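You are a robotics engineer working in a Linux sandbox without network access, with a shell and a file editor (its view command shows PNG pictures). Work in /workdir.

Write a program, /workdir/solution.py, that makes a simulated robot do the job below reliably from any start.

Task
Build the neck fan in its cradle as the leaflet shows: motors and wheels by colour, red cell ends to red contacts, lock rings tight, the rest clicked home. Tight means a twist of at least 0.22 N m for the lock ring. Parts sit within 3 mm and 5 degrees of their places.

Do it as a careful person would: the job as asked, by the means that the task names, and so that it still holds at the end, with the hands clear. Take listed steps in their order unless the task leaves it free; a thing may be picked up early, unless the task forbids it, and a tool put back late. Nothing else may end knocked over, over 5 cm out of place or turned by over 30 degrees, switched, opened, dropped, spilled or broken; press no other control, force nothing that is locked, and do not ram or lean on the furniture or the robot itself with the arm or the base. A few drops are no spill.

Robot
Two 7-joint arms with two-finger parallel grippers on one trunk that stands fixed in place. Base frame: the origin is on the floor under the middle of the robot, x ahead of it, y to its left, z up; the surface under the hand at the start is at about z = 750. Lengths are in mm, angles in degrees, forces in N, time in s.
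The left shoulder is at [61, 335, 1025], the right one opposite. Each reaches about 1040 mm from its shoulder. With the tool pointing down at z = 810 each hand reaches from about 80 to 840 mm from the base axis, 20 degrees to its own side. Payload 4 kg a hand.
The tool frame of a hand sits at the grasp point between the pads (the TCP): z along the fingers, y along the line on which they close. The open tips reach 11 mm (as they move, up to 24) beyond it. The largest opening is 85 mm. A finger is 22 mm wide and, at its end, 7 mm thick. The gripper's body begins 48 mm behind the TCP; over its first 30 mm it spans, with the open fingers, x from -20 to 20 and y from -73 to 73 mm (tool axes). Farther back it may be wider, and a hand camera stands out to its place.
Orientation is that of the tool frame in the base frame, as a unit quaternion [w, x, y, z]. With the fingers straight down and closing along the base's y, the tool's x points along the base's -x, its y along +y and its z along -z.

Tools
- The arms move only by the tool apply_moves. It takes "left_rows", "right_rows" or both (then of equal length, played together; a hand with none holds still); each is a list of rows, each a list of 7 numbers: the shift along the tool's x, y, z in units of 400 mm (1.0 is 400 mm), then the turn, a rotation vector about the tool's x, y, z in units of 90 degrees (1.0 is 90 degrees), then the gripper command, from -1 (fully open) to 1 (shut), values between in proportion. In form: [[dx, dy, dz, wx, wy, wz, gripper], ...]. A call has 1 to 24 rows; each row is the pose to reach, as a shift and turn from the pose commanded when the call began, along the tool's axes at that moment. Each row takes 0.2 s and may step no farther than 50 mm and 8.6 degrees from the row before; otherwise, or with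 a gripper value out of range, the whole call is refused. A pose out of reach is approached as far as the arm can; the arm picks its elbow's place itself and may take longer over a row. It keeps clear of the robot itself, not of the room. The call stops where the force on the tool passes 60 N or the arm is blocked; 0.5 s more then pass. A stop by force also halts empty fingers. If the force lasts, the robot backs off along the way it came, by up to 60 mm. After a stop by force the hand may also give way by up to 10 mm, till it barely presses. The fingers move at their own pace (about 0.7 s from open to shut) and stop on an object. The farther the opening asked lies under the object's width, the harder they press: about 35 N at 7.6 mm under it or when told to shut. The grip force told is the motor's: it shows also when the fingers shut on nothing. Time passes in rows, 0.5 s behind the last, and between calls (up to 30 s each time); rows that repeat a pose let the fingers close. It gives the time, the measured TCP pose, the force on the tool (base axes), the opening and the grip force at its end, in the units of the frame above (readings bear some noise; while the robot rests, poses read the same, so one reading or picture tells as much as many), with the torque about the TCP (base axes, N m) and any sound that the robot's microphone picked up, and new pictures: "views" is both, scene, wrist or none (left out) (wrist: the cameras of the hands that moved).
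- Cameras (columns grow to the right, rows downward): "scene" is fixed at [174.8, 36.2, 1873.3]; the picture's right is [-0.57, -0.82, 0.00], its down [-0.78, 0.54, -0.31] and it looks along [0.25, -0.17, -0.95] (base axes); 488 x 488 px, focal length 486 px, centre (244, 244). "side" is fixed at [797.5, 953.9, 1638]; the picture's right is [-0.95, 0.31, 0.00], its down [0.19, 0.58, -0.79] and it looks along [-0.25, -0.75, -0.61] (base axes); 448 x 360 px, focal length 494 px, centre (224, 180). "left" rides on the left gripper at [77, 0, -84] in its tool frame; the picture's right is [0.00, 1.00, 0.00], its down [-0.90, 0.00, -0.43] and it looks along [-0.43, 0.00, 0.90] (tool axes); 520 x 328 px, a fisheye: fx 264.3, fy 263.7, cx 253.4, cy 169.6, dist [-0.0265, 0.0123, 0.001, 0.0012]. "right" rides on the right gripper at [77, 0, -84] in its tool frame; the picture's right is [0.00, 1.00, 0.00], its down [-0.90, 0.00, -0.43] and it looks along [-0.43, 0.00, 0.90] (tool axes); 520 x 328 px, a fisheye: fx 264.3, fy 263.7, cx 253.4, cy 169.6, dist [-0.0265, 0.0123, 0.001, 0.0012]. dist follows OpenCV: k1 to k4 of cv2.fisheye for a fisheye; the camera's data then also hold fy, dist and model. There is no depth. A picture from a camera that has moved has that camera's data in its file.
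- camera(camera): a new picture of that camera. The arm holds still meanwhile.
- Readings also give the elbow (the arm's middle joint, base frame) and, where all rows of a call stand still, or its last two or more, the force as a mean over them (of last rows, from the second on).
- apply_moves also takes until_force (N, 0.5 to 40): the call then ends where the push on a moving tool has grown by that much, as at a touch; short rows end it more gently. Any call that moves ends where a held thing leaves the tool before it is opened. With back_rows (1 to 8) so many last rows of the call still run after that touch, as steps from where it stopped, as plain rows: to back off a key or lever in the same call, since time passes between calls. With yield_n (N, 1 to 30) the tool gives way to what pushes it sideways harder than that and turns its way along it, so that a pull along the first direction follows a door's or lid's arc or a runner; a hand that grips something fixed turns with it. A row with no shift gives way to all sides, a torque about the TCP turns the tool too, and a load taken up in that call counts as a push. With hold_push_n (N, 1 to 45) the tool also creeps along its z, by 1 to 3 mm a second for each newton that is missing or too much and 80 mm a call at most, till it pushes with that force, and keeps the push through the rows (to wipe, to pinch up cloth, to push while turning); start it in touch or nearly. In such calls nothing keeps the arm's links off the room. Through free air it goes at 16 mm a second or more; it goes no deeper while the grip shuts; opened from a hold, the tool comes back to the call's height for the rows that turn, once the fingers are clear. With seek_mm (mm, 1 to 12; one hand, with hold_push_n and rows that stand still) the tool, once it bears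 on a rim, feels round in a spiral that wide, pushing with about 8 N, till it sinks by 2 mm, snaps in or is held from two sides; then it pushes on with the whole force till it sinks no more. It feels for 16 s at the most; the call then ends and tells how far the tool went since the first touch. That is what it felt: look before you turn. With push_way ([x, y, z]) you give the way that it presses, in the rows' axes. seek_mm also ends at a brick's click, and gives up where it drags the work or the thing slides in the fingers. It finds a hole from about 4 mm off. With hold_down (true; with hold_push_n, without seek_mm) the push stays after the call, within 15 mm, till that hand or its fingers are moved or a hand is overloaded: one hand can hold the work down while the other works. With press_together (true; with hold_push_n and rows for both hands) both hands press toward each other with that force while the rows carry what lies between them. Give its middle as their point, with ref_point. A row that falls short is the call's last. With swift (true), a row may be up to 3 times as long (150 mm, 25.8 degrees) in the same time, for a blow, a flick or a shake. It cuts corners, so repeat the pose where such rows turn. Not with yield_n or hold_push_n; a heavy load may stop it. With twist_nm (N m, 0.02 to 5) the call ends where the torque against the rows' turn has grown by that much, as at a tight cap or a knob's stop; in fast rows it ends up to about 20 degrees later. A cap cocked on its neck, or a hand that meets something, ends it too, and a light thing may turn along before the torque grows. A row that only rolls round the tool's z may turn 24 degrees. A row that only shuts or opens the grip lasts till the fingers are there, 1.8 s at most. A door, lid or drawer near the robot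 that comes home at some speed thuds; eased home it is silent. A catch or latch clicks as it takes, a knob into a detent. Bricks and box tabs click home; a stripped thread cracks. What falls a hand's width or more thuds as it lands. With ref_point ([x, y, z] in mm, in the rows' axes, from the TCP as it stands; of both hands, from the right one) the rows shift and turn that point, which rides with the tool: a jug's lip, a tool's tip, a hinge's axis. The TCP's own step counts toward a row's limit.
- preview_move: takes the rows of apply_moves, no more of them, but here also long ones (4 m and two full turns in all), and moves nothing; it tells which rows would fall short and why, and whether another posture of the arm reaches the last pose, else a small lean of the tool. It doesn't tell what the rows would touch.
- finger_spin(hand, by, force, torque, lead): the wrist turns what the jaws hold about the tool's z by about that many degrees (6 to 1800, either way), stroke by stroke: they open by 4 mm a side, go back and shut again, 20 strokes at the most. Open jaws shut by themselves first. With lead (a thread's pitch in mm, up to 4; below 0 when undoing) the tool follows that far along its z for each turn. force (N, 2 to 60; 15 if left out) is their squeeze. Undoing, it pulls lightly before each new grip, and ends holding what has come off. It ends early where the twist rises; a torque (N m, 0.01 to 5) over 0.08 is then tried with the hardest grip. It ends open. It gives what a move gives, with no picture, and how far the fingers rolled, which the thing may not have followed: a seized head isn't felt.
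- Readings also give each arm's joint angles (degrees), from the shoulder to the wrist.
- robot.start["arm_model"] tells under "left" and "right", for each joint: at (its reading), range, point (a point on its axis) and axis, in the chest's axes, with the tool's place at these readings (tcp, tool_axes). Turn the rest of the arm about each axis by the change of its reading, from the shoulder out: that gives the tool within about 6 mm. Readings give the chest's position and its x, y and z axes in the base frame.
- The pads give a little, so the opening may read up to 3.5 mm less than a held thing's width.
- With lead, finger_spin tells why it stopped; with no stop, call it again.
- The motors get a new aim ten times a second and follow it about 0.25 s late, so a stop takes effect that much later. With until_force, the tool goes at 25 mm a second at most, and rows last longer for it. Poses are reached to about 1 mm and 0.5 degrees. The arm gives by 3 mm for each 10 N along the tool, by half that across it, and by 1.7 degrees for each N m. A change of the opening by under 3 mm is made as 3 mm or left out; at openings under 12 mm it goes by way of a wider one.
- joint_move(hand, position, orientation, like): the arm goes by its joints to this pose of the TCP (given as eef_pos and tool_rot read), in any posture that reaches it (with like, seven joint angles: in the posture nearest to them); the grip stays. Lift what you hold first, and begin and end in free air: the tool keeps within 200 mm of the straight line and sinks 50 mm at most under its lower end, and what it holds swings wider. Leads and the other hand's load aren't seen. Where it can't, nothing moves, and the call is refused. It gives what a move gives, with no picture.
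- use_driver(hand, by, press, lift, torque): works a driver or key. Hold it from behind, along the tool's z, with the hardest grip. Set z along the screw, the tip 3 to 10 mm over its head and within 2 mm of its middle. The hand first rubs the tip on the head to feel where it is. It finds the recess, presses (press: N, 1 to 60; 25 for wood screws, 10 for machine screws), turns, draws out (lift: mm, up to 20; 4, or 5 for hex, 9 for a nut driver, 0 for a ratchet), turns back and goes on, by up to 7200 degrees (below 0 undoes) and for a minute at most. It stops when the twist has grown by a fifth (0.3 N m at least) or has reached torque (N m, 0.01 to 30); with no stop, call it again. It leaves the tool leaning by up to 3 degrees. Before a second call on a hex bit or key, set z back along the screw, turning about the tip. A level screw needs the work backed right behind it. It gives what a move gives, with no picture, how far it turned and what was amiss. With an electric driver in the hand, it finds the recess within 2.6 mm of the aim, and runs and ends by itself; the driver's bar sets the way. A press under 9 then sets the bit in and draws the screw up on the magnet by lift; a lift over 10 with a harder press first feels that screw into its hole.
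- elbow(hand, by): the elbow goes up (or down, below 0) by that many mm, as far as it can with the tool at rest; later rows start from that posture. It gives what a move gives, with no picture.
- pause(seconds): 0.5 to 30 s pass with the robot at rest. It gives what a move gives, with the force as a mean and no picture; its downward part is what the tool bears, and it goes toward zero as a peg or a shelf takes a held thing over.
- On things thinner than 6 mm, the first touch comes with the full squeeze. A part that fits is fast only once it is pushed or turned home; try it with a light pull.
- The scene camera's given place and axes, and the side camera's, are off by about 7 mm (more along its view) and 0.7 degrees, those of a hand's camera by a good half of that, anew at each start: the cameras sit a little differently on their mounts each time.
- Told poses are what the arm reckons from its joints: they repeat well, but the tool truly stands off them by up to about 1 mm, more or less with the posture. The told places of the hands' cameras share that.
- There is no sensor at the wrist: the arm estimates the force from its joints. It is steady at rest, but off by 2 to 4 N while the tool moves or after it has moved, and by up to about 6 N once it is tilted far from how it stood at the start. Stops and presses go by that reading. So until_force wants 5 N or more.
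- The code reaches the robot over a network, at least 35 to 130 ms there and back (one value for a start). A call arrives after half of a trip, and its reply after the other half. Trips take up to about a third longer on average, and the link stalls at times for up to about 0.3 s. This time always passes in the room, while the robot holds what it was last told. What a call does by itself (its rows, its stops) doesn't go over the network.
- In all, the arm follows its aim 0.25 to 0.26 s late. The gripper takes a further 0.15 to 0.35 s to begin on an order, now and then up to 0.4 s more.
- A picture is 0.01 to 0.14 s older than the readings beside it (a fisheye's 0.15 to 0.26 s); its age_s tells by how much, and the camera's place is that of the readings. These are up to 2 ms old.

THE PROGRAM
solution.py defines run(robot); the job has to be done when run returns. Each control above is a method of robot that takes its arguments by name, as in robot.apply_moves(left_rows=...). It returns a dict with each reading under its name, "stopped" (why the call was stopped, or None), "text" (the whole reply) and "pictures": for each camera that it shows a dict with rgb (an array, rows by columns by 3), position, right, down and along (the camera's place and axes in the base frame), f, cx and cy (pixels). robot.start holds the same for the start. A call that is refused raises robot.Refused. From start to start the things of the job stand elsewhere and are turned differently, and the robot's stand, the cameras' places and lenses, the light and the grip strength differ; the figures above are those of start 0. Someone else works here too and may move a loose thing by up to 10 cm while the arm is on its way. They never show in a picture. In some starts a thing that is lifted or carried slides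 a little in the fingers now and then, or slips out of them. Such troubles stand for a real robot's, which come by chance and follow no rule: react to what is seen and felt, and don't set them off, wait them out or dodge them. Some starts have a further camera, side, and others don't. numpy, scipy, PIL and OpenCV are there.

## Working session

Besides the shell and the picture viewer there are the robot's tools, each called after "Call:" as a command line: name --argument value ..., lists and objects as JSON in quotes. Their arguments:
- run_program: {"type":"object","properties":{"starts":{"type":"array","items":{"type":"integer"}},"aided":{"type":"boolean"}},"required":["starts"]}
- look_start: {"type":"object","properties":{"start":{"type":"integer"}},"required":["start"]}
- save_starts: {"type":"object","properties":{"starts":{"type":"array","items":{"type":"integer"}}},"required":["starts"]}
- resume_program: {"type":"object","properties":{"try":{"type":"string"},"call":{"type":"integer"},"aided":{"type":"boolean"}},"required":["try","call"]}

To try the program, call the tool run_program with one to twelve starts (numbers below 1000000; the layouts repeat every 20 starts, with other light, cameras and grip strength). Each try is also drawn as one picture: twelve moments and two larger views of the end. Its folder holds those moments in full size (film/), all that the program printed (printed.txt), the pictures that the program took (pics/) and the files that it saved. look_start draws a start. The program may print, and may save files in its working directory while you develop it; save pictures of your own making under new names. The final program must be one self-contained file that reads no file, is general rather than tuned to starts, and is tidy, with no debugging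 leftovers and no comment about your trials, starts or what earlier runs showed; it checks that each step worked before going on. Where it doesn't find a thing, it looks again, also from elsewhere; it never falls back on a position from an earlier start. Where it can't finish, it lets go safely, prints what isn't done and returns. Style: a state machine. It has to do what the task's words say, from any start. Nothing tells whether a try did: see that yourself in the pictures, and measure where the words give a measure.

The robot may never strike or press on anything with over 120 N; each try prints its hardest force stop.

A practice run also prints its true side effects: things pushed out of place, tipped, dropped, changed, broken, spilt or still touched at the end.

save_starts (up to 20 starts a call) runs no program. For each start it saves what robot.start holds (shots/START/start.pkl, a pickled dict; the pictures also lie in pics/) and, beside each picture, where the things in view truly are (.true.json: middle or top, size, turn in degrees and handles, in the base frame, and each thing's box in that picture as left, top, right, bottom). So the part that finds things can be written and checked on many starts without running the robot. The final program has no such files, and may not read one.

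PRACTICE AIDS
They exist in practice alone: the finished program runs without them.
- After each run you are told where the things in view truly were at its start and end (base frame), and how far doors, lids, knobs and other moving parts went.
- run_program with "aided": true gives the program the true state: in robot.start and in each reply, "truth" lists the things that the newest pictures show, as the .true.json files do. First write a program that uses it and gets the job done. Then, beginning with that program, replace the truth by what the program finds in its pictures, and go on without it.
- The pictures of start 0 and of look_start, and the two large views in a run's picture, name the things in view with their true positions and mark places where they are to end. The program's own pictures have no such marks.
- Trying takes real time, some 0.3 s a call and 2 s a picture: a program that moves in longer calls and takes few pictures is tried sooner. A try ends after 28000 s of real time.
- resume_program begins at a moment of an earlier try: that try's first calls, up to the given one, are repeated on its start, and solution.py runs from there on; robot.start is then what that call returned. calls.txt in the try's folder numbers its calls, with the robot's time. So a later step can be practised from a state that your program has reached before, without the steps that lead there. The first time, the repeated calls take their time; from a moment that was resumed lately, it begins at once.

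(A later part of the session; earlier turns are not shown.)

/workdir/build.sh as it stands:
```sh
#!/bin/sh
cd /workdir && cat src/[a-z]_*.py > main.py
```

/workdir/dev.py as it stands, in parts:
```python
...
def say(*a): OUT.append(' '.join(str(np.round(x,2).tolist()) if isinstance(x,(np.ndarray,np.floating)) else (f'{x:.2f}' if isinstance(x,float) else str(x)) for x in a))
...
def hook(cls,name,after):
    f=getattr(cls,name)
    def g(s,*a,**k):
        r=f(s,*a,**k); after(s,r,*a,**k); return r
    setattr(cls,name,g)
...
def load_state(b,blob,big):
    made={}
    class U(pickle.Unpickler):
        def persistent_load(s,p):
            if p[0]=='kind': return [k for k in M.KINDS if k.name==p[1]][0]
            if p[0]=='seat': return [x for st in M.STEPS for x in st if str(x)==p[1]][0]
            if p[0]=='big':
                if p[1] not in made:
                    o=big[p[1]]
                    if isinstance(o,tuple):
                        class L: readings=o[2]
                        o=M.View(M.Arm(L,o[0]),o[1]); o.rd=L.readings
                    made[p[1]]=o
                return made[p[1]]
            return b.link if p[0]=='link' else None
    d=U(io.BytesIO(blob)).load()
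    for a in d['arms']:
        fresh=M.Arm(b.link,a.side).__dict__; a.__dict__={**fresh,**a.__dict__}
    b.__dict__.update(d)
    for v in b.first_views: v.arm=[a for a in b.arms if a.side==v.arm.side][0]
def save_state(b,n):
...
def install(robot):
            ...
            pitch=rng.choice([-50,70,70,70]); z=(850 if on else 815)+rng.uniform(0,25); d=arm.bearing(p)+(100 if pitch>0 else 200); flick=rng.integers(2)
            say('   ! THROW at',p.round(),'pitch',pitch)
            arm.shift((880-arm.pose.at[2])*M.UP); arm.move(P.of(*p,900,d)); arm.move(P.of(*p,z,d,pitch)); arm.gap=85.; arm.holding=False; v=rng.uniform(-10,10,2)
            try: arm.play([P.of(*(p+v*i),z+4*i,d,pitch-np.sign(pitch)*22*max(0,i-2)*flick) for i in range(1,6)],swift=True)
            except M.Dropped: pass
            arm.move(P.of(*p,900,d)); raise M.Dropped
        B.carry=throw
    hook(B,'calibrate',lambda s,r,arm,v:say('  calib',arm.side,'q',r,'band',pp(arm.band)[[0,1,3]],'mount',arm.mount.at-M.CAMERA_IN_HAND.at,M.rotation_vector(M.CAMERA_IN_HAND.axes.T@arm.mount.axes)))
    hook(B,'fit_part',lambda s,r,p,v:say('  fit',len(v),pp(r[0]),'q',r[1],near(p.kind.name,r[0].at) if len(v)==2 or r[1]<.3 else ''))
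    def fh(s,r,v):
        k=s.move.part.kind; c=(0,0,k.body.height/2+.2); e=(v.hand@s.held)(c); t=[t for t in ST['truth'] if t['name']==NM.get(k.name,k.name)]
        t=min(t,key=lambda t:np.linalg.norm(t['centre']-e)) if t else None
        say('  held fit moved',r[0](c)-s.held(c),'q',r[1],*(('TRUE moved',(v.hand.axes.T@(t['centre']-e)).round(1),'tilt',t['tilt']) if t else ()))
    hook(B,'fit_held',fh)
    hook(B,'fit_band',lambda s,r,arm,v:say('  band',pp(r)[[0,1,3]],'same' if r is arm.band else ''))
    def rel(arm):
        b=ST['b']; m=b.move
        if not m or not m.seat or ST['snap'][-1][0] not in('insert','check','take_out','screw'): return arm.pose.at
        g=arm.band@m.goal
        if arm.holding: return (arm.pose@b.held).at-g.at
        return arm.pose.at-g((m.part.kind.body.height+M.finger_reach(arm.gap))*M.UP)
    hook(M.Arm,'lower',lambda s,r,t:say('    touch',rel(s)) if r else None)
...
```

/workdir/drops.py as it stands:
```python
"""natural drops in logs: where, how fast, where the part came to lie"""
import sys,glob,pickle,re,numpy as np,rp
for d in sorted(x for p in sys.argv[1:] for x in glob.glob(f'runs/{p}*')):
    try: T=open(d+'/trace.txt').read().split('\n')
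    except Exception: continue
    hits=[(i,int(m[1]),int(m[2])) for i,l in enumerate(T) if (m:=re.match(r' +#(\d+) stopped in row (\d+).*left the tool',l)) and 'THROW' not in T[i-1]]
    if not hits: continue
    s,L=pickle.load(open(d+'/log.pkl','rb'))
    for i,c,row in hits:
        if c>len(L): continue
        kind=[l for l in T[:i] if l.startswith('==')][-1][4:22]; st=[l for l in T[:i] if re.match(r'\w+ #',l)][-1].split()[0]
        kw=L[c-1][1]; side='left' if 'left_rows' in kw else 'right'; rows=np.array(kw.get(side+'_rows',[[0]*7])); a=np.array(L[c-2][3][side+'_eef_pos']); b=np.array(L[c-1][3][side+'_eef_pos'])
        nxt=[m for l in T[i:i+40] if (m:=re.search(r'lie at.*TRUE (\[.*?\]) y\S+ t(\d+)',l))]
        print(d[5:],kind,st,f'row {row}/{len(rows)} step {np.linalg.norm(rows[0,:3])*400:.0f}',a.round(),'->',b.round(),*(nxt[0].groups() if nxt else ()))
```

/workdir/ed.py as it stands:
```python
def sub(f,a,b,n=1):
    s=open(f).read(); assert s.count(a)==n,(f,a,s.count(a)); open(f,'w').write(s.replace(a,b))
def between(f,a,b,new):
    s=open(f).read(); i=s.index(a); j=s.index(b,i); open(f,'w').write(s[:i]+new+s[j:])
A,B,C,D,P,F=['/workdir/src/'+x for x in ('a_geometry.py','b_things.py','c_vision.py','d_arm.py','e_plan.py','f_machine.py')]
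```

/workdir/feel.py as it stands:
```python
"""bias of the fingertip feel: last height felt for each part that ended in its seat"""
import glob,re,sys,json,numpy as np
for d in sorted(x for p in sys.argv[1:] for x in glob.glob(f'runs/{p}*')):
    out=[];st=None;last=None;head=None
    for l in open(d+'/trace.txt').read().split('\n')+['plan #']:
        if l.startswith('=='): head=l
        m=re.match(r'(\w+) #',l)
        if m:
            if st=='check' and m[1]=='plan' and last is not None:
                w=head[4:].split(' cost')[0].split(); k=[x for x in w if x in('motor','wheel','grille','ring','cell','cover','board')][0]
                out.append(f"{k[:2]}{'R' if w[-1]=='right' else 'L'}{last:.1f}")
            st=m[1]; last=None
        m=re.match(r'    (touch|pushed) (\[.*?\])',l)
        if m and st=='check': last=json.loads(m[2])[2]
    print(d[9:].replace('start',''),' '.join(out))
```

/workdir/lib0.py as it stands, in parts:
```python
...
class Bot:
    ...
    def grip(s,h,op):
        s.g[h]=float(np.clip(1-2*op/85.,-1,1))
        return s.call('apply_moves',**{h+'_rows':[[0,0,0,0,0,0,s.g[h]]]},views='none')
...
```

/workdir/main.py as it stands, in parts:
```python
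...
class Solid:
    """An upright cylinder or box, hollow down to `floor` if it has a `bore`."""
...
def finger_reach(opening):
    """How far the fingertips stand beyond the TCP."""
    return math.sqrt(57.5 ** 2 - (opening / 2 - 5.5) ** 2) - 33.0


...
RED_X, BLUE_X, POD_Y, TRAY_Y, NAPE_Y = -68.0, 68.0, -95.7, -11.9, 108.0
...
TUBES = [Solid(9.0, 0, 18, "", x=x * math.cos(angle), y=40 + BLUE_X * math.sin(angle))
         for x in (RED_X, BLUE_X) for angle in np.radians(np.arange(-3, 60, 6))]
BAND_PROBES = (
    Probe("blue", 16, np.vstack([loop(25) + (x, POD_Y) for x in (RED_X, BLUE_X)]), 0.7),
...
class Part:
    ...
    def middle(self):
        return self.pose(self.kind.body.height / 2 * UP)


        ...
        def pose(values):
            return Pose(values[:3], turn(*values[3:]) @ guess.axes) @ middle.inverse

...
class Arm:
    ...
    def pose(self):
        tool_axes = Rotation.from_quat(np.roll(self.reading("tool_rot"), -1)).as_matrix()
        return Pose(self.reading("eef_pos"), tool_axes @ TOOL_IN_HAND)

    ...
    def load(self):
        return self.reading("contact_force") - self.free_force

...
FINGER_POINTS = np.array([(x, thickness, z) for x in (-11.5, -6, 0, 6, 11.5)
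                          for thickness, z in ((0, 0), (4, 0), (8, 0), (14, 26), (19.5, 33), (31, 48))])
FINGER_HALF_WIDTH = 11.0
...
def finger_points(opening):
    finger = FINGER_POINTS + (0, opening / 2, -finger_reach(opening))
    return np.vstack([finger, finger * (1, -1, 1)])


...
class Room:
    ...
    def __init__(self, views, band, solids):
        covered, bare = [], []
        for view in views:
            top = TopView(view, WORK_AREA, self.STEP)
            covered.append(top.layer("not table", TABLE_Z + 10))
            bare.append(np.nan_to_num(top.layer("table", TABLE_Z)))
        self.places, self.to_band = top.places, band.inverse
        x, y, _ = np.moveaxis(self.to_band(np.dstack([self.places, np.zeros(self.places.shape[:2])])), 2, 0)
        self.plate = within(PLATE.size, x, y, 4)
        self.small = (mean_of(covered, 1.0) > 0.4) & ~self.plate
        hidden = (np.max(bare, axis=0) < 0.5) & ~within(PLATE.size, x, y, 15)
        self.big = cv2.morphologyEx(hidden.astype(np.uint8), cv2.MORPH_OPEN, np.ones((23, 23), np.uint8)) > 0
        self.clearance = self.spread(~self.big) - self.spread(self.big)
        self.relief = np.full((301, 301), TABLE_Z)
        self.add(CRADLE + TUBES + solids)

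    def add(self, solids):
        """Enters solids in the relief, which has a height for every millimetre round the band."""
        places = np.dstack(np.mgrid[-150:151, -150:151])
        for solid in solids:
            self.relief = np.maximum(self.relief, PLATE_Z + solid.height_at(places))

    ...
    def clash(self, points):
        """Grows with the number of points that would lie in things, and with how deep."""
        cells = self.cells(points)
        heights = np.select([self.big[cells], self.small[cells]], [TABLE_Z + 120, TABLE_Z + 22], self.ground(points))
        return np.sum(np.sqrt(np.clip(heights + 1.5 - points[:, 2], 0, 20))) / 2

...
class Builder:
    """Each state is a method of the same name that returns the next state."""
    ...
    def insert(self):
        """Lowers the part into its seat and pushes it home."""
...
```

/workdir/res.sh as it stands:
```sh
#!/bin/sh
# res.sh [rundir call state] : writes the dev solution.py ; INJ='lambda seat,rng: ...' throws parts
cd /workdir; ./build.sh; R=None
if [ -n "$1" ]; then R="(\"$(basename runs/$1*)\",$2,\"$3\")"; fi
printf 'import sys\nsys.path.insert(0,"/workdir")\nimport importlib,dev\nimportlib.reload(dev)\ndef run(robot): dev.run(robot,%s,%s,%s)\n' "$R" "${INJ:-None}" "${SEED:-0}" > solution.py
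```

```bash
cd /workdir; cat > ways.py <<'E'
"""ways.py RUN CALL : best rescue ways at a saved rescue state"""
import sys,pickle,glob,time,numpy as np,dev,main as M
def state(run,call,name):
    d=glob.glob(f'runs/{run}*')[0]; s,L=pickle.load(open(d+'/log.pkl','rb'))
    class R: start=s
    b=M.Builder(R); dev.load_state(b,pickle.load(open(d+'/states.pkl','rb'))[call,name],pickle.load(open(d+'/big.pkl','rb'))); return b
if __name__=='__main__':
    b=state(sys.argv[1],int(sys.argv[2]),'rescue'); t=time.time(); p=b.fallen
    W=sorted((w for a in b.arms for f in (M.turnings,M.shifts) for w in f(a,p,b.room)),key=lambda w:w.cost)
    print(p.kind.name,p.middle.round(1),round(p.pose.tilt),len(W),'%.1fs'%(time.time()-t))
    for w in W[:int(sys.argv[3]) if len(sys.argv)>3 else 6]:
        tips=w.grip((0,0,-M.finger_reach(w.width)))
        print(w.arm.side,'%.1f'%w.cost,'tips',tips.round(1),'yaw %.0f pitch %.0f tilt %.0f'%(w.grip.yaw,w.grip.pitch,w.grip.tilt),'w %.1f o %.1f'%(w.width,w.opening),'clash %.1f'%b.room.clash(w.grip(M.finger_points(w.opening))))
E
python ways.py 040_start63 106 8
```

```text
red motor [ 483.9 -228.2  779.2] 80 5542 1.0s
right 16.2 tips [ 482.2 -229.3  780.3] yaw -140 pitch -0 tilt 10 w 20.8 o 26.8 clash 0.0
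right 16.5 tips [ 486.8 -225.4  780.3] yaw -140 pitch -0 tilt 10 w 20.8 o 34.8 clash 1.3
right 16.9 tips [ 484.  -228.3  778.4] yaw -140 pitch -0 tilt 10 w 20.8 o 26.8 clash 0.0
right 17.3 tips [ 482.2 -229.3  780.3] yaw -140 pitch -0 tilt 10 w 20.8 o 34.8 clash 2.3
right 17.4 tips [ 486.8 -225.4  780.3] yaw -140 pitch -0 tilt 10 w 20.8 o 26.8 clash 1.0
right 17.6 tips [ 481.1 -224.9  774.7] yaw 130 pitch -0 tilt 0 w 17.4 o 20.9 clash 0.0
right 17.8 tips [ 486.8 -225.4  780.3] yaw -140 pitch -0 tilt 10 w 20.8 o 24.3 clash 0.0
right 17.9 tips [ 483.7 -228.   780.3] yaw -140 pitch -0 tilt 10 w 20.8 o 26.8 clash 0.0
```

```bash
cd /workdir; cat > /tmp/e3.py <<'E'
import sys; sys.path.insert(0,'/workdir')
from ed import *
sub(B,'''BAND_PROBES = (''','''THREADS = [Solid(26.0, 0, 27.6, "", 22.8, 3, x=x, y=POD_Y) for x in (RED_X, BLUE_X)]
BAND_PROBES = (''')
sub(P,'CRADLE + TUBES + solids','CRADLE + TUBES + THREADS + solids')
sub('/workdir/ways.py',"t=time.time(); p=b.fallen","t=time.time(); p=b.fallen; b.room.add(M.THREADS)")
E
python /tmp/e3.py; ./build.sh;python ways.py 040_start63 106 8
```

```text
red motor [ 483.9 -228.2  779.2] 80 5621 1.0s
right 17.6 tips [ 481.1 -224.9  774.7] yaw 130 pitch -0 tilt 0 w 17.4 o 20.9 clash 0.0
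left 18.1 tips [ 481.1 -224.9  774.7] yaw 130 pitch -0 tilt 0 w 17.4 o 20.9 clash 0.0
right 18.1 tips [ 481.1 -224.9  776.7] yaw 130 pitch -0 tilt 0 w 17.4 o 20.9 clash 0.0
left 18.6 tips [ 481.1 -224.9  776.7] yaw 130 pitch -0 tilt 0 w 17.4 o 20.9 clash 0.0
right 19.2 tips [ 482.4 -226.5  774.7] yaw 130 pitch -0 tilt 0 w 17.4 o 20.9 clash 1.8
right 19.4 tips [ 481.4 -224.6  776.7] yaw 133 pitch -0 tilt 15 w 17.5 o 23.5 clash 1.1
right 19.5 tips [ 482.4 -226.5  776.7] yaw 130 pitch -0 tilt 0 w 17.4 o 20.9 clash 1.6
left 19.6 tips [ 482.4 -226.5  774.7] yaw 130 pitch -0 tilt 0 w 17.4 o 20.9 clash 1.8
```

```bash
cd /workdir; cat > /tmp/e4.py <<'E'
import sys; sys.path.insert(0,'/workdir')
from ed import *
sub(P,'((0, 0), (4, 0), (8, 0), (14, 26),','((0, 0), (4, 0), (8, 0), (10, 9), (14, 26),')
sub('/workdir/dev.py',"    for v in b.first_views: v.arm=","    if b.room: b.room.add(M.THREADS)\n    for v in b.first_views: v.arm=")
E
python /tmp/e4.py; ./res.sh 039_start63 64 recover;python ways.py 040_start63 106 4
```

```text
red motor [ 483.9 -228.2  779.2] 80 5647 1.1s
right 20.4 tips [ 481.1 -224.9  776.7] yaw 130 pitch -0 tilt 0 w 17.4 o 20.9 clash 2.3
left 20.8 tips [ 481.1 -224.9  776.7] yaw 130 pitch -0 tilt 0 w 17.4 o 20.9 clash 2.3
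right 21.2 tips [ 481.1 -224.9  774.7] yaw 130 pitch -0 tilt 0 w 17.4 o 20.9 clash 3.6
right 21.4 tips [ 481.1 -224.9  778.7] yaw 130 pitch -0 tilt 0 w 17.4 o 20.9 clash 0.0
```

Call:
resume_program --try "039_start63" --call 64 --aided true

```text
start 63: the program ran to its end; ended at 2026 s after 1326 calls; force stops 0; side effects: none; picture: runs/041_start63/film.png
truly, at the start (base frame, mm): intake grille middle [752.0, -456.0, 759.0], turned -176.0 degrees; intake grille middle [633.0, 289.0, 759.0], turned 3.0 degrees; red motor middle [420.0, -304.0, 761.0], turned -119.0 degrees; blue motor middle [311.0, -16.0, 761.0], turned -74.0 degrees; red blower wheel middle [435.0, -367.0, 761.0], turned -19.0 degrees; blue blower wheel middle [324.0, 61.0, 761.0], turned -58.0 degrees; lock ring middle [482.0, -456.0, 758.0], turned 134.0 degrees; lock ring middle [529.0, 169.0, 758.0], turned 175.0 degrees; battery cell middle [571.0, -410.0, 761.0], turned -163.0 degrees; battery cell middle [471.0, 44.0, 759.0], turned 74.0 degrees; arm cover middle [770.0, -339.0, 759.0], turned 7.0 degrees; arm cover middle [336.0, -136.0, 759.0], turned -36.0 degrees; switch board middle [627.0, 156.0, 764.0], turned -77.0 degrees; switch cover middle [380.0, -482.0, 759.0], turned -162.0 degrees; cell rest middle [557.0, -362.0, 754.0], turned -23.0 degrees; cell rest middle [560.0, 65.0, 754.0], turned 0.0 degrees
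truly, at the end (base frame, mm): intake grille middle [618.0, -225.0, 792.0], turned -121.0 degrees; intake grille middle [482.0, -225.0, 792.0], turned -12.0 degrees; red motor middle [482.0, -225.0, 780.0], turned 173.0 degrees; blue motor middle [618.0, -225.0, 780.0], turned -75.0 degrees; red blower wheel middle [482.0, -225.0, 786.0], turned 26.0 degrees; blue blower wheel middle [618.0, -225.0, 786.0], turned -73.0 degrees; lock ring middle [618.0, -225.0, 787.0], turned -180.0 degrees; lock ring middle [482.0, -225.0, 787.0], turned 166.0 degrees; battery cell middle [618.0, -141.0, 773.0], turned -180.0 degrees; battery cell middle [482.0, -141.0, 772.0], turned 0.0 degrees; arm cover middle [618.0, -141.0, 776.0], turned -180.0 degrees; arm cover middle [482.0, -141.0, 776.0], turned 0.0 degrees; switch board middle [550.0, -21.0, 780.0], turned 0.0 degrees; switch cover middle [550.0, -21.0, 781.0], turned -180.0 degrees; cell rest middle [558.0, -362.0, 754.0], turned -23.0 degrees; cell rest middle [560.0, 65.0, 754.0], turned 0.0 degrees
The neck fan is built.
```

```bash
cd /workdir; grep -E "pinch|lie at|^==" runs/041_start63/trace.txt | head -10 | cut -c1-150; cat > /tmp/e5.py <<'E'
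import sys; sys.path.insert(0,'/workdir')
from ed import *
sub('/workdir/dev.py',"    hook(B,'fit_part',","    hook(B,'gauge',lambda s,r,arm:say('  gauge',arm.side,float(arm.bias)))\n    hook(B,'fit_part',")
sub('/workdir/dev.py',"M.finger_reach(arm.gap))*M.UP)","M.finger_reach(arm.gap)+arm.bias)*M.UP)")
E
python /tmp/e5.py; ./res.sh
```

```text
  lie at [481.0, -225.0] 3 floors [750.0, 758.0, 766.0, 774.0, 790.0] -> [483.9, -227.9, 779.5] tilt 80 q 0.70 col 0.50 TRUE [484.0, -229.0, 780.0] y-
  lie at [481.0, -225.0] 3 floors [750.0, 758.0, 766.0, 774.0] -> [483.8, -228.3, 779.2] tilt 80 q 0.73 col 0.45 TRUE [484.0, -229.0, 780.0] y-119.0 t
  pinch True width 17.44 opening 17.60 at [481.0, -225.0, 801.0, 131.0, -0.0] tilt 0 risk 6.30
  lie at [403.0, -339.0] 3 floors [750.0] -> [403.8, -339.1, 760.5] tilt 177 q 0.88 col 0.96 TRUE [404.0, -340.0, 760.0] y116.0 t180 z[750.0, 771.0]
  pinch True width 17.45 opening 17.90 at [404.0, -339.0, 782.0, 164.0, -0.0] tilt 2 risk 0.00
  lie at [404.0, -285.0] 3 floors [750.0] -> [404.6, -286.0, 759.6] tilt 177 q 0.90 col 0.97 TRUE [405.0, -287.0, 760.0] y49.0 t180 z[750.0, 771.0]
  pinch True width 17.97 opening 17.60 at [403.0, -276.0, 784.0, -77.0, -52.0] tilt 52 risk 0.00
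  lie at [410.0, -303.0] 3 floors [750.0] -> [410.4, -305.5, 758.1] tilt 91 q 0.67 col 0.54 TRUE [411.0, -306.0, 759.0] y-170.0 t90 z[746.0, 772.0]
  pinch True width 20.80 opening 21.20 at [410.0, -306.0, 778.0, -171.0, -0.0] tilt 1 risk 0.00
  lie at [398.0, -301.0] 3 floors [750.0] -> [398.0, -303.2, 757.7] tilt 89 q 0.65 col 0.50 TRUE [398.0, -303.0, 759.0] y-165.0 t90 z[750.0, 768.0]
```

Call:
run_program --starts '[67,70,71,72,73,74,75,76,77,78]' --aided true

```text
start 67: the program ran to its end; ended at 731 s after 477 calls; force stops 0; side effects: none; picture: runs/042_start67/film.png
truly, at the start (base frame, mm): intake grille middle [792.0, -417.0, 759.0], turned -23.0 degrees; intake grille middle [365.0, -78.0, 759.0], turned 89.0 degrees; red motor middle [410.0, -226.0, 761.0], turned -79.0 degrees; blue motor middle [441.0, 79.0, 761.0], turned 112.0 degrees; red blower wheel middle [454.0, -381.0, 761.0], turned -84.0 degrees; blue blower wheel middle [359.0, 85.0, 761.0], turned 175.0 degrees; lock ring middle [551.0, -417.0, 758.0], turned 90.0 degrees; lock ring middle [546.0, 204.0, 758.0], turned -85.0 degrees; battery cell middle [655.0, -321.0, 759.0], turned -52.0 degrees; battery cell middle [499.0, 78.0, 759.0], turned 177.0 degrees; arm cover middle [430.0, -595.0, 759.0], turned 98.0 degrees; arm cover middle [434.0, 255.0, 759.0], turned 133.0 degrees; switch board middle [328.0, 293.0, 764.0], turned -94.0 degrees; switch cover middle [379.0, -367.0, 759.0], turned 69.0 degrees; cell rest middle [560.0, -315.0, 754.0], turned 0.0 degrees; neck band middle [550.0, -129.0, 772.0], turned 0.0 degrees
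truly, at the end (base frame, mm): intake grille middle [618.0, -225.0, 792.0], turned -53.0 degrees; intake grille middle [482.0, -225.0, 792.0], turned 89.0 degrees; red motor middle [482.0, -225.0, 780.0], turned -49.0 degrees; blue motor middle [618.0, -225.0, 780.0], turned 37.0 degrees; red blower wheel middle [482.0, -225.0, 786.0], turned -24.0 degrees; blue blower wheel middle [618.0, -225.0, 786.0], turned 85.0 degrees; lock ring middle [482.0, -225.0, 787.0], turned 135.0 degrees; lock ring middle [618.0, -225.0, 787.0], turned -174.0 degrees; battery cell middle [482.0, -141.0, 772.0], turned 0.0 degrees; battery cell middle [618.0, -141.0, 772.0], turned 0.0 degrees; arm cover middle [618.0, -141.0, 776.0], turned -180.0 degrees; arm cover middle [482.0, -141.0, 776.0], turned 0.0 degrees; switch board middle [549.0, -21.0, 780.0], turned 1.0 degrees; switch cover middle [549.0, -21.0, 781.0], turned 0.0 degrees; cell rest middle [560.0, -315.0, 754.0], turned 0.0 degrees; cell rest middle [560.0, 65.0, 754.0], turned 0.0 degrees
The neck fan is built.

start 70: the program ran to its end; ended at 840 s after 540 calls; force stops 0; side effects: none; picture: runs/042_start70/film.png
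truly, at the start (base frame, mm): intake grille middle [565.0, -330.0, 759.0], turned -40.0 degrees; intake grille middle [537.0, 251.0, 759.0], turned 106.0 degrees; red motor middle [400.0, -140.0, 761.0], turned 92.0 degrees; blue motor middle [448.0, 187.0, 761.0], turned -134.0 degrees; red blower wheel middle [441.0, -214.0, 761.0], turned -127.0 degrees; blue blower wheel middle [345.0, 111.0, 761.0], turned 147.0 degrees; lock ring middle [727.0, -383.0, 758.0], turned -168.0 degrees; lock ring middle [629.0, 261.0, 758.0], turned 36.0 degrees; battery cell middle [531.0, -211.0, 763.0], turned -90.0 degrees; battery cell middle [640.0, 139.0, 759.0], turned 137.0 degrees; arm cover middle [318.0, -226.0, 759.0], turned -39.0 degrees; arm cover middle [406.0, 397.0, 759.0], turned -103.0 degrees; switch board middle [537.0, 408.0, 764.0], turned -94.0 degrees; switch cover middle [408.0, -529.0, 759.0], turned 77.0 degrees; cell rest middle [560.0, 165.0, 754.0], turned 0.0 degrees; cell rest middle [531.0, -211.0, 754.0], turned 0.0 degrees
truly, at the end (base frame, mm): intake grille middle [618.0, -125.0, 792.0], turned 34.0 degrees; intake grille middle [482.0, -124.0, 792.0], turned 120.0 degrees; red motor middle [482.0, -124.0, 780.0], turned 106.0 degrees; blue motor middle [618.0, -125.0, 780.0], turned -120.0 degrees; red blower wheel middle [482.0, -124.0, 786.0], turned -98.0 degrees; blue blower wheel middle [618.0, -125.0, 786.0], turned 157.0 degrees; lock ring middle [618.0, -125.0, 787.0], turned -107.0 degrees; lock ring middle [482.0, -124.0, 787.0], turned 22.0 degrees; battery cell middle [618.0, -41.0, 772.0], turned 0.0 degrees; battery cell middle [482.0, -40.0, 772.0], turned 180.0 degrees; arm cover middle [618.0, -41.0, 776.0],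 turned 0.0 degrees; arm cover middle [482.0, -40.0, 776.0], turned 180.0 degrees; switch board middle [551.0, 79.0, 780.0], turned 180.0 degrees; switch cover middle [551.0, 79.0, 781.0], turned 180.0 degrees; cell rest middle [531.0, -211.0, 754.0], turned 0.0 degrees; cell rest middle [560.0, 165.0, 754.0], turned 0.0 degrees
The neck fan is built.

start 71: the program ran to its end; ended at 726 s after 486 calls; force stops 0; side effects: none; picture: runs/042_start71/film.png
truly, at the start (base frame, mm): intake grille middle [355.0, -422.0, 759.0], turned -168.0 degrees; intake grille middle [488.0, 464.0, 759.0], turned 46.0 degrees; red motor middle [464.0, -313.0, 761.0], turned 150.0 degrees; blue motor middle [474.0, 166.0, 761.0], turned 62.0 degrees; red blower wheel middle [409.0, -243.0, 761.0], turned 36.0 degrees; blue blower wheel middle [333.0, 149.0, 761.0], turned 23.0 degrees; lock ring middle [653.0, -362.0, 758.0], turned 101.0 degrees; lock ring middle [605.0, 347.0, 758.0], turned 129.0 degrees; battery cell middle [665.0, -234.0, 759.0], turned 16.0 degrees; battery cell middle [640.0, 172.0, 759.0], turned 45.0 degrees; arm cover middle [310.0, -84.0, 759.0], turned 125.0 degrees; arm cover middle [505.0, 246.0, 759.0], turned 73.0 degrees; switch board middle [362.0, 379.0, 764.0], turned -66.0 degrees; switch cover middle [525.0, -455.0, 759.0], turned -46.0 degrees; cell rest middle [560.0, 165.0, 754.0], turned 0.0 degrees; neck band middle [550.0, -29.0, 772.0], turned 0.0 degrees
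truly, at the end (base frame, mm): intake grille middle [618.0, -125.0, 792.0], turned 162.0 degrees; intake grille middle [482.0, -125.0, 792.0], turned 30.0 degrees; red motor middle [482.0, -125.0, 780.0], turned -166.0 degrees; blue motor middle [618.0, -125.0, 780.0], turned -29.0 degrees; red blower wheel middle [482.0, -125.0, 786.0], turned 66.0 degrees; blue blower wheel middle [618.0, -125.0, 786.0], turned -83.0 degrees; lock ring middle [618.0, -125.0, 787.0], turned 42.0 degrees; lock ring middle [482.0, -125.0, 787.0], turned 113.0 degrees; battery cell middle [482.0, -41.0, 772.0], turned 0.0 degrees; battery cell middle [618.0, -41.0, 772.0], turned 180.0 degrees; arm cover middle [618.0, -41.0, 776.0], turned -180.0 degrees; arm cover middle [482.0, -41.0, 776.0], turned 0.0 degrees; switch board middle [549.0, 79.0, 780.0], turned 0.0 degrees; switch cover middle [549.0, 79.0, 781.0], turned 0.0 degrees; cell rest middle [560.0, -215.0, 754.0], turned 0.0 degrees; cell rest middle [560.0, 165.0, 754.0], turned 0.0 degrees
The neck fan is built.

start 72: the program ran to its end; ended at 698 s after 465 calls; force stops 0; side effects: none; picture: runs/042_start72/film.png
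truly, at the start (base frame, mm): intake grille middle [666.0, -244.0, 759.0], turned -118.0 degrees; intake grille middle [337.0, 34.0, 759.0], turned 12.0 degrees; red motor middle [308.0, -65.0, 761.0], turned 1.0 degrees; blue motor middle [478.0, 165.0, 761.0], turned -129.0 degrees; red blower wheel middle [412.0, -217.0, 761.0], turned -31.0 degrees; blue blower wheel middle [380.0, 175.0, 761.0], turned 119.0 degrees; lock ring middle [595.0, -335.0, 758.0], turned 14.0 degrees; lock ring middle [598.0, 344.0, 758.0], turned -112.0 degrees; battery cell middle [561.0, -238.0, 763.0], turned -114.0 degrees; battery cell middle [618.0, 197.0, 762.0], turned -83.0 degrees; arm cover middle [386.0, -141.0, 759.0], turned -71.0 degrees; arm cover middle [485.0, 455.0, 759.0], turned 122.0 degrees; switch board middle [419.0, 321.0, 764.0], turned 23.0 degrees; switch cover middle [364.0, -403.0, 759.0], turned -77.0 degrees; cell rest middle [561.0, -238.0, 754.0], turned -24.0 degrees; neck band middle [550.0, -29.0, 772.0], turned 0.0 degrees
truly, at the end (base frame, mm): intake grille middle [482.0, -125.0, 792.0], turned -58.0 degrees; intake grille middle [618.0, -125.0, 792.0], turned 12.0 degrees; red motor middle [482.0, -125.0, 780.0], turned 2.0 degrees; blue motor middle [618.0, -125.0, 780.0], turned -113.0 degrees; red blower wheel middle [482.0, -125.0, 786.0], turned -1.0 degrees; blue blower wheel middle [618.0, -125.0, 786.0], turned 119.0 degrees; lock ring middle [618.0, -125.0, 787.0], turned 61.0 degrees; lock ring middle [482.0, -125.0, 787.0], turned -121.0 degrees; battery cell middle [482.0, -41.0, 772.0], turned 0.0 degrees; battery cell middle [618.0, -41.0, 772.0], turned 1.0 degrees; arm cover middle [618.0, -41.0, 776.0], turned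 0.0 degrees; arm cover middle [482.0, -41.0, 776.0], turned 0.0 degrees; switch board middle [549.0, 79.0, 780.0], turned 0.0 degrees; switch cover middle [549.0, 79.0, 781.0], turned 0.0 degrees; cell rest middle [561.0, -238.0, 754.0], turned -24.0 degrees; cell rest middle [567.0, 186.0, 754.0], turned 19.0 degrees
The neck fan is built.

start 73: the program ran to its end; ended at 806 s after 535 calls; force stops 0; side effects: none; picture: runs/042_start73/film.png
truly, at the start (base frame, mm): intake grille middle [381.0, -318.0, 759.0], turned 141.0 degrees; intake grille middle [300.0, 146.0, 759.0], turned -89.0 degrees; red motor middle [401.0, -222.0, 761.0], turned -66.0 degrees; blue motor middle [366.0, 21.0, 761.0], turned -124.0 degrees; red blower wheel middle [368.0, -119.0, 761.0], turned -88.0 degrees; blue blower wheel middle [418.0, 167.0, 761.0], turned 43.0 degrees; lock ring middle [590.0, -357.0, 758.0], turned -74.0 degrees; lock ring middle [601.0, 275.0, 758.0], turned 102.0 degrees; battery cell middle [594.0, -217.0, 763.0], turned -169.0 degrees; battery cell middle [655.0, 172.0, 759.0], turned 22.0 degrees; arm cover middle [661.0, -233.0, 759.0], turned 170.0 degrees; arm cover middle [546.0, 420.0, 759.0], turned -111.0 degrees; switch board middle [390.0, 429.0, 764.0], turned -131.0 degrees; switch cover middle [439.0, -431.0, 759.0], turned 133.0 degrees; cell rest middle [560.0, 165.0, 754.0], turned 0.0 degrees; cell rest middle [560.0, -215.0, 754.0], turned 0.0 degrees
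truly, at the end (base frame, mm): intake grille middle [482.0, -125.0, 792.0], turned -175.0 degrees; intake grille middle [618.0, -126.0, 792.0], turned -107.0 degrees; red motor middle [482.0, -125.0, 780.0], turned -36.0 degrees; blue motor middle [618.0, -125.0, 780.0], turned -108.0 degrees; red blower wheel middle [482.0, -125.0, 786.0], turned -72.0 degrees; blue blower wheel middle [618.0, -125.0, 786.0], turned 44.0 degrees; lock ring middle [618.0, -125.0, 787.0], turned -28.0 degrees; lock ring middle [482.0, -125.0, 787.0], turned 88.0 degrees; battery cell middle [618.0, -41.0, 772.0], turned 0.0 degrees; battery cell middle [482.0, -41.0, 772.0], turned 0.0 degrees; arm cover middle [618.0, -41.0, 776.0], turned -180.0 degrees; arm cover middle [482.0, -41.0, 776.0], turned -180.0 degrees; switch board middle [550.0, 79.0, 780.0], turned -180.0 degrees; switch cover middle [550.0, 79.0, 781.0], turned -180.0 degrees; cell rest middle [560.0, -215.0, 754.0], turned 0.0 degrees; cell rest middle [560.0, 165.0, 754.0], turned 0.0 degrees
The neck fan is built.

start 74: the program ran to its end; ended at 769 s after 514 calls; force stops 0; side effects: none; picture: runs/042_start74/film.png
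truly, at the start (base frame, mm): intake grille middle [362.0, -92.0, 759.0], turned 86.0 degrees; intake grille middle [326.0, 404.0, 759.0], turned 71.0 degrees; red motor middle [402.0, -201.0, 761.0], turned -109.0 degrees; blue motor middle [559.0, 189.0, 761.0], turned -122.0 degrees; red blower wheel middle [281.0, -265.0, 761.0], turned 56.0 degrees; blue blower wheel middle [454.0, 166.0, 761.0], turned -100.0 degrees; lock ring middle [499.0, -531.0, 758.0], turned -119.0 degrees; lock ring middle [572.0, 313.0, 758.0], turned -114.0 degrees; battery cell middle [613.0, -256.0, 763.0], turned -104.0 degrees; battery cell middle [650.0, 97.0, 759.0], turned -98.0 degrees; arm cover middle [618.0, -393.0, 759.0], turned -177.0 degrees; arm cover middle [365.0, 151.0, 759.0], turned 14.0 degrees; switch board middle [640.0, 218.0, 764.0], turned 21.0 degrees; switch cover middle [473.0, -291.0, 759.0], turned 172.0 degrees; neck band middle [550.0, -79.0, 772.0], turned 0.0 degrees; cell rest middle [613.0, -256.0, 754.0], turned -14.0 degrees
truly, at the end (base frame, mm): intake grille middle [618.0, -175.0, 792.0], turned 116.0 degrees; intake grille middle [482.0, -175.0, 792.0], turned 41.0 degrees; red motor middle [482.0, -175.0, 780.0], turned -79.0 degrees; blue motor middle [618.0, -175.0, 780.0], turned -92.0 degrees; red blower wheel middle [482.0, -175.0, 786.0], turned 107.0 degrees; blue blower wheel middle [618.0, -175.0, 786.0], turned -70.0 degrees; lock ring middle [618.0, -175.0, 787.0], turned -23.0 degrees; lock ring middle [482.0, -175.0, 787.0], turned -139.0 degrees; battery cell middle [618.0, -91.0, 772.0], turned 0.0 degrees; battery cell middle [482.0, -91.0, 772.0], turned 0.0 degrees; arm cover middle [618.0, -91.0, 776.0],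 turned 0.0 degrees; arm cover middle [482.0, -91.0, 776.0], turned 0.0 degrees; switch board middle [550.0, 29.0, 780.0], turned 0.0 degrees; switch cover middle [550.0, 29.0, 781.0], turned 180.0 degrees; cell rest middle [613.0, -256.0, 754.0], turned -14.0 degrees; cell rest middle [560.0, 115.0, 754.0], turned 0.0 degrees
The neck fan is built.

start 75: the program ran to its end; ended at 890 s after 588 calls; force stops 0; side effects: none; picture: runs/042_start75/film.png
truly, at the start (base frame, mm): intake grille middle [555.0, -529.0, 759.0], turned -100.0 degrees; intake grille middle [280.0, 263.0, 759.0], turned 113.0 degrees; red motor middle [455.0, -182.0, 761.0], turned -144.0 degrees; blue motor middle [399.0, 116.0, 761.0], turned 67.0 degrees; red blower wheel middle [493.0, -285.0, 761.0], turned -39.0 degrees; blue blower wheel middle [452.0, 272.0, 761.0], turned -69.0 degrees; lock ring middle [726.0, -329.0, 758.0], turned -88.0 degrees; lock ring middle [539.0, 322.0, 758.0], turned 144.0 degrees; battery cell middle [656.0, -231.0, 759.0], turned -137.0 degrees; battery cell middle [512.0, 128.0, 759.0], turned -108.0 degrees; arm cover middle [325.0, -110.0, 759.0], turned -66.0 degrees; arm cover middle [616.0, 249.0, 759.0], turned 178.0 degrees; switch board middle [410.0, 483.0, 764.0], turned -161.0 degrees; switch cover middle [332.0, -271.0, 759.0], turned 71.0 degrees; cell rest middle [520.0, 168.0, 754.0], turned -2.0 degrees; cell rest middle [560.0, -215.0, 754.0], turned 0.0 degrees
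truly, at the end (base frame, mm): intake grille middle [618.0, -125.0, 792.0], turned -25.0 degrees; intake grille middle [482.0, -125.0, 792.0], turned 128.0 degrees; red motor middle [482.0, -125.0, 780.0], turned -173.0 degrees; blue motor middle [618.0, -125.0, 780.0], turned 68.0 degrees; red blower wheel middle [482.0, -125.0, 786.0], turned 6.0 degrees; blue blower wheel middle [618.0, -125.0, 786.0], turned -99.0 degrees; lock ring middle [618.0, -125.0, 787.0], turned -40.0 degrees; lock ring middle [482.0, -125.0, 787.0], turned 131.0 degrees; battery cell middle [482.0, -41.0, 773.0], turned 0.0 degrees; battery cell middle [618.0, -41.0, 772.0], turned 0.0 degrees; arm cover middle [618.0, -41.0, 776.0], turned 0.0 degrees; arm cover middle [482.0, -41.0, 776.0], turned -180.0 degrees; switch board middle [549.0, 79.0, 780.0], turned -180.0 degrees; switch cover middle [549.0, 79.0, 781.0], turned 0.0 degrees; cell rest middle [560.0, -215.0, 754.0], turned 0.0 degrees; cell rest middle [520.0, 168.0, 754.0], turned -2.0 degrees
The neck fan is built.

start 76: the program ran to its end; ended at 754 s after 479 calls; force stops 0; side effects: none; picture: runs/042_start76/film.png
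truly, at the start (base frame, mm): intake grille middle [579.0, -267.0, 759.0], turned 66.0 degrees; intake grille middle [373.0, 477.0, 759.0], turned -125.0 degrees; red motor middle [409.0, -94.0, 761.0], turned 166.0 degrees; blue motor middle [375.0, 184.0, 761.0], turned 179.0 degrees; red blower wheel middle [491.0, -113.0, 761.0], turned 75.0 degrees; blue blower wheel middle [515.0, 308.0, 761.0], turned 15.0 degrees; lock ring middle [675.0, -237.0, 758.0], turned -138.0 degrees; lock ring middle [639.0, 513.0, 758.0], turned 126.0 degrees; battery cell middle [595.0, -156.0, 763.0], turned -78.0 degrees; battery cell middle [595.0, 286.0, 763.0], turned -66.0 degrees; arm cover middle [412.0, -257.0, 759.0], turned -34.0 degrees; arm cover middle [372.0, 387.0, 759.0], turned -119.0 degrees; switch board middle [320.0, 215.0, 764.0], turned -23.0 degrees; switch cover middle [564.0, -358.0, 759.0], turned -156.0 degrees; cell rest middle [595.0, -156.0, 754.0], turned 12.0 degrees; cell rest middle [595.0, 286.0, 754.0], turned 24.0 degrees
truly, at the end (base frame, mm): intake grille middle [618.0, -24.0, 792.0], turned 141.0 degrees; intake grille middle [482.0, -25.0, 792.0], turned -155.0 degrees; blue motor middle [618.0, -25.0, 780.0], turned -151.0 degrees; red blower wheel middle [482.0, -25.0, 786.0], turned 106.0 degrees; blue blower wheel middle [618.0, -25.0, 786.0], turned 15.0 degrees; lock ring middle [618.0, -25.0, 787.0], turned -86.0 degrees; lock ring middle [482.0, -25.0, 787.0], turned 102.0 degrees; battery cell middle [482.0, 59.0, 772.0], turned 0.0 degrees; battery cell middle [618.0, 59.0, 773.0], turned 1.0 degrees; arm cover middle [482.0, 59.0, 776.0], turned 0.0 degrees; arm cover middle [618.0, 59.0, 776.0], turned -180.0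 degrees; switch board middle [550.0, 179.0, 780.0], turned 0.0 degrees; switch cover middle [550.0, 179.0, 781.0], turned -180.0 degrees; cell rest middle [595.0, -156.0, 754.0], turned 12.0 degrees; cell rest middle [595.0, 286.0, 754.0], turned 24.0 degrees
The neck fan is built.

start 77: the program ran to its end; ended at 750 s after 505 calls; force stops 0; side effects: none; picture: runs/042_start77/film.png
truly, at the start (base frame, mm): intake grille middle [678.0, -309.0, 759.0], turned 164.0 degrees; intake grille middle [507.0, 369.0, 759.0], turned -156.0 degrees; red motor middle [320.0, -197.0, 761.0], turned -101.0 degrees; blue motor middle [530.0, 197.0, 761.0], turned 154.0 degrees; red blower wheel middle [485.0, -321.0, 761.0], turned -14.0 degrees; blue blower wheel middle [371.0, 107.0, 761.0], turned -36.0 degrees; lock ring middle [627.0, -457.0, 758.0], turned 0.0 degrees; lock ring middle [540.0, 276.0, 758.0], turned -160.0 degrees; battery cell middle [565.0, -320.0, 759.0], turned -127.0 degrees; battery cell middle [550.0, 98.0, 759.0], turned -96.0 degrees; arm cover middle [291.0, -382.0, 759.0], turned 23.0 degrees; arm cover middle [648.0, 108.0, 759.0], turned 4.0 degrees; switch board middle [459.0, 170.0, 764.0], turned 37.0 degrees; switch cover middle [439.0, -491.0, 759.0], turned -11.0 degrees; cell rest middle [560.0, -265.0, 754.0], turned 0.0 degrees; neck band middle [550.0, -79.0, 772.0], turned 0.0 degrees
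truly, at the end (base frame, mm): intake grille middle [618.0, -175.0, 792.0], turned -136.0 degrees; intake grille middle [482.0, -175.0, 792.0], turned -171.0 degrees; blue motor middle [618.0, -174.0, 780.0], turned -177.0 degrees; red blower wheel middle [482.0, -175.0, 786.0], turned 32.0 degrees; blue blower wheel middle [618.0, -174.0, 786.0], turned -22.0 degrees; lock ring middle [618.0, -174.0, 787.0], turned 76.0 degrees; lock ring middle [482.0, -175.0, 787.0], turned 174.0 degrees; battery cell middle [618.0, -90.0, 772.0], turned 0.0 degrees; battery cell middle [482.0, -91.0, 772.0], turned -180.0 degrees; arm cover middle [618.0, -90.0, 776.0], turned -180.0 degrees; arm cover middle [482.0, -91.0, 776.0], turned 0.0 degrees; switch board middle [549.0, 29.0, 780.0], turned 0.0 degrees; switch cover middle [549.0, 29.0, 781.0], turned 1.0 degrees; cell rest middle [560.0, -265.0, 754.0], turned 0.0 degrees; cell rest middle [569.0, 148.0, 754.0], turned -7.0 degrees
The neck fan is built.

start 78: the program ran to its end; ended at 907 s after 603 calls; force stops 0; side effects: none; picture: runs/042_start78/film.png
truly, at the start (base frame, mm): intake grille middle [598.0, -464.0, 759.0], turned -175.0 degrees; intake grille middle [618.0, 543.0, 759.0], turned 85.0 degrees; red motor middle [461.0, -133.0, 761.0], turned -33.0 degrees; blue motor middle [532.0, 335.0, 761.0], turned -153.0 degrees; red blower wheel middle [360.0, -32.0, 761.0], turned 86.0 degrees; blue blower wheel middle [505.0, 389.0, 761.0], turned 18.0 degrees; lock ring middle [457.0, -245.0, 758.0], turned -72.0 degrees; lock ring middle [631.0, 367.0, 758.0], turned -105.0 degrees; battery cell middle [522.0, -88.0, 759.0], turned 118.0 degrees; battery cell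 middle [659.0, 266.0, 759.0], turned -128.0 degrees; arm cover middle [366.0, 113.0, 759.0], turned 151.0 degrees; arm cover middle [397.0, 445.0, 759.0], turned -69.0 degrees; switch board middle [661.0, 450.0, 764.0], turned 122.0 degrees; switch cover middle [369.0, -346.0, 759.0], turned -27.0 degrees; cell rest middle [560.0, -115.0, 754.0], turned 0.0 degrees; cell rest middle [560.0, 265.0, 754.0], turned 0.0 degrees
truly, at the end (base frame, mm): intake grille middle [618.0, -24.0, 792.0], turned -86.0 degrees; intake grille middle [482.0, -25.0, 792.0], turned 70.0 degrees; red motor middle [482.0, -25.0, 780.0], turned -12.0 degrees; blue motor middle [618.0, -25.0, 780.0], turned 148.0 degrees; red blower wheel middle [482.0, -25.0, 786.0], turned 87.0 degrees; blue blower wheel middle [618.0, -25.0, 786.0], turned -57.0 degrees; lock ring middle [618.0, -25.0, 787.0], turned -18.0 degrees; lock ring middle [482.0, -25.0, 787.0], turned -118.0 degrees; battery cell middle [482.0, 59.0, 772.0], turned 0.0 degrees; battery cell middle [618.0, 59.0, 772.0], turned 0.0 degrees; arm cover middle [482.0, 59.0, 776.0], turned -180.0 degrees; arm cover middle [618.0, 59.0, 776.0], turned -180.0 degrees; switch board middle [549.0, 179.0, 780.0], turned -179.0 degrees; switch cover middle [549.0, 179.0, 781.0], turned 0.0 degrees; cell rest middle [560.0, -115.0, 754.0], turned 0.0 degrees; cell rest middle [560.0, 265.0, 754.0], turned 0.0 degrees
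The neck fan is built.
```

```bash
cd /workdir; grep -h gauge runs/042_*/trace.txt | awk '{printf "%s%s ", substr($2,1,1), $3}'; echo; python feel.py 042 | cut -c1-150; python drops.py 042 | cut -c1-170; for d in runs/042_*; do echo -n "$(basename $d) hunts $(grep -c '^hunt' $d/trace.txt) back $(grep -c '^set_down' $d/trace.txt) search $(grep -c '^search' $d/trace.txt); "; done
```

```text
l0.00 r1.56 l-0.24 r-1.34 l-0.44 r-0.54 l-0.24 r0.00 l-0.94 r-0.24 l0.00 r-0.54 l-0.54 r-0.24 l0.00 r-0.34 l-0.34 r-0.04 l0.16 r0.00 
67 moR0.2 whR-0.5 whR0.7 grR0.1 grR0.8 riR0.5 riR0.9 ceR-0.6 ceR0.8 coL0.4 coR0.7 coR0.3
70 moR0.5 moR0.5 whR0.1 whR0.0 grL0.2 riR0.4 ceL0.0 coL0.2
71 moR0.6 moR0.4 whR0.0 whR0.8 grL0.1 grR0.5 riL0.3 riR0.5 ceL-0.2 coR0.3
72 moR0.2 moR-0.1 whR-0.5 whR-0.4 grR-0.1 coR0.1 coR0.2
73 moR0.4 moR0.6 whR-0.3 whR-0.1 grR0.3 grR0.2 riL0.2 ceL-0.2 coL0.4 coR0.4 coR0.8
74 moR0.6 moR0.6 whR0.2 whR0.2 grL0.4 grR0.7 riR0.8 ceR-0.1 ceR0.2 coL0.3 coR0.7 coR0.6
75 moR0.5 moR0.5 whR-0.1 whR0.0 grL0.4 riL0.6 riR0.8 ceR0.3 coL0.4 coR0.9
76 moR0.5 moL-0.6 whR0.0 whL-0.9 grR0.3 riL-0.1 riR0.6 coR0.3 coL-0.4 coR0.8
77 moR0.5 moR0.5 whR-0.1 whR0.0 riR0.7 riL0.6 coR0.5 coL0.6 coR0.7
78 moR-0.0 whR-0.4 whL0.1 grL0.3 riL0.6 coR-0.0 coL0.3 coR0.1
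042_start67 switch cover (nape check row 1/2 step 21 [552. -23. 817.] -> [548. -25. 829.]
042_start70 switch board (nape carry row 21/22 step 17 [549.  79. 831.] -> [539. 408. 830.] [538.0, 399.0, 764.0] 0
042_start78 cell (blue side) l carry row 1/2 step 14 [659. 266. 823.] -> [655. 266. 823.] [659.0, 264.0, 759.0] 7
042_start78 cell (blue side) l rescue row 7/14 step 18 [522. -88. 866.] -> [404. -70. 865.] [482.0, -341.0, 759.0] 4
042_start67 hunts 0 back 0 search 0; 042_start70 hunts 1 back 1 search 0; 042_start71 hunts 0 back 0 search 1; 042_start72 hunts 0 back 0 search 0; 042_start73 hunts 0 back 2 search 1; 042_start74 hunts 0 back 2 search 1; 042_start75 hunts 2 back 1 search 0; 042_start76 hunts 0 back 0 search 0; 042_start77 hunts 0 back 2 search 0; 042_start78 hunts 3 back 0 search 0; 
```

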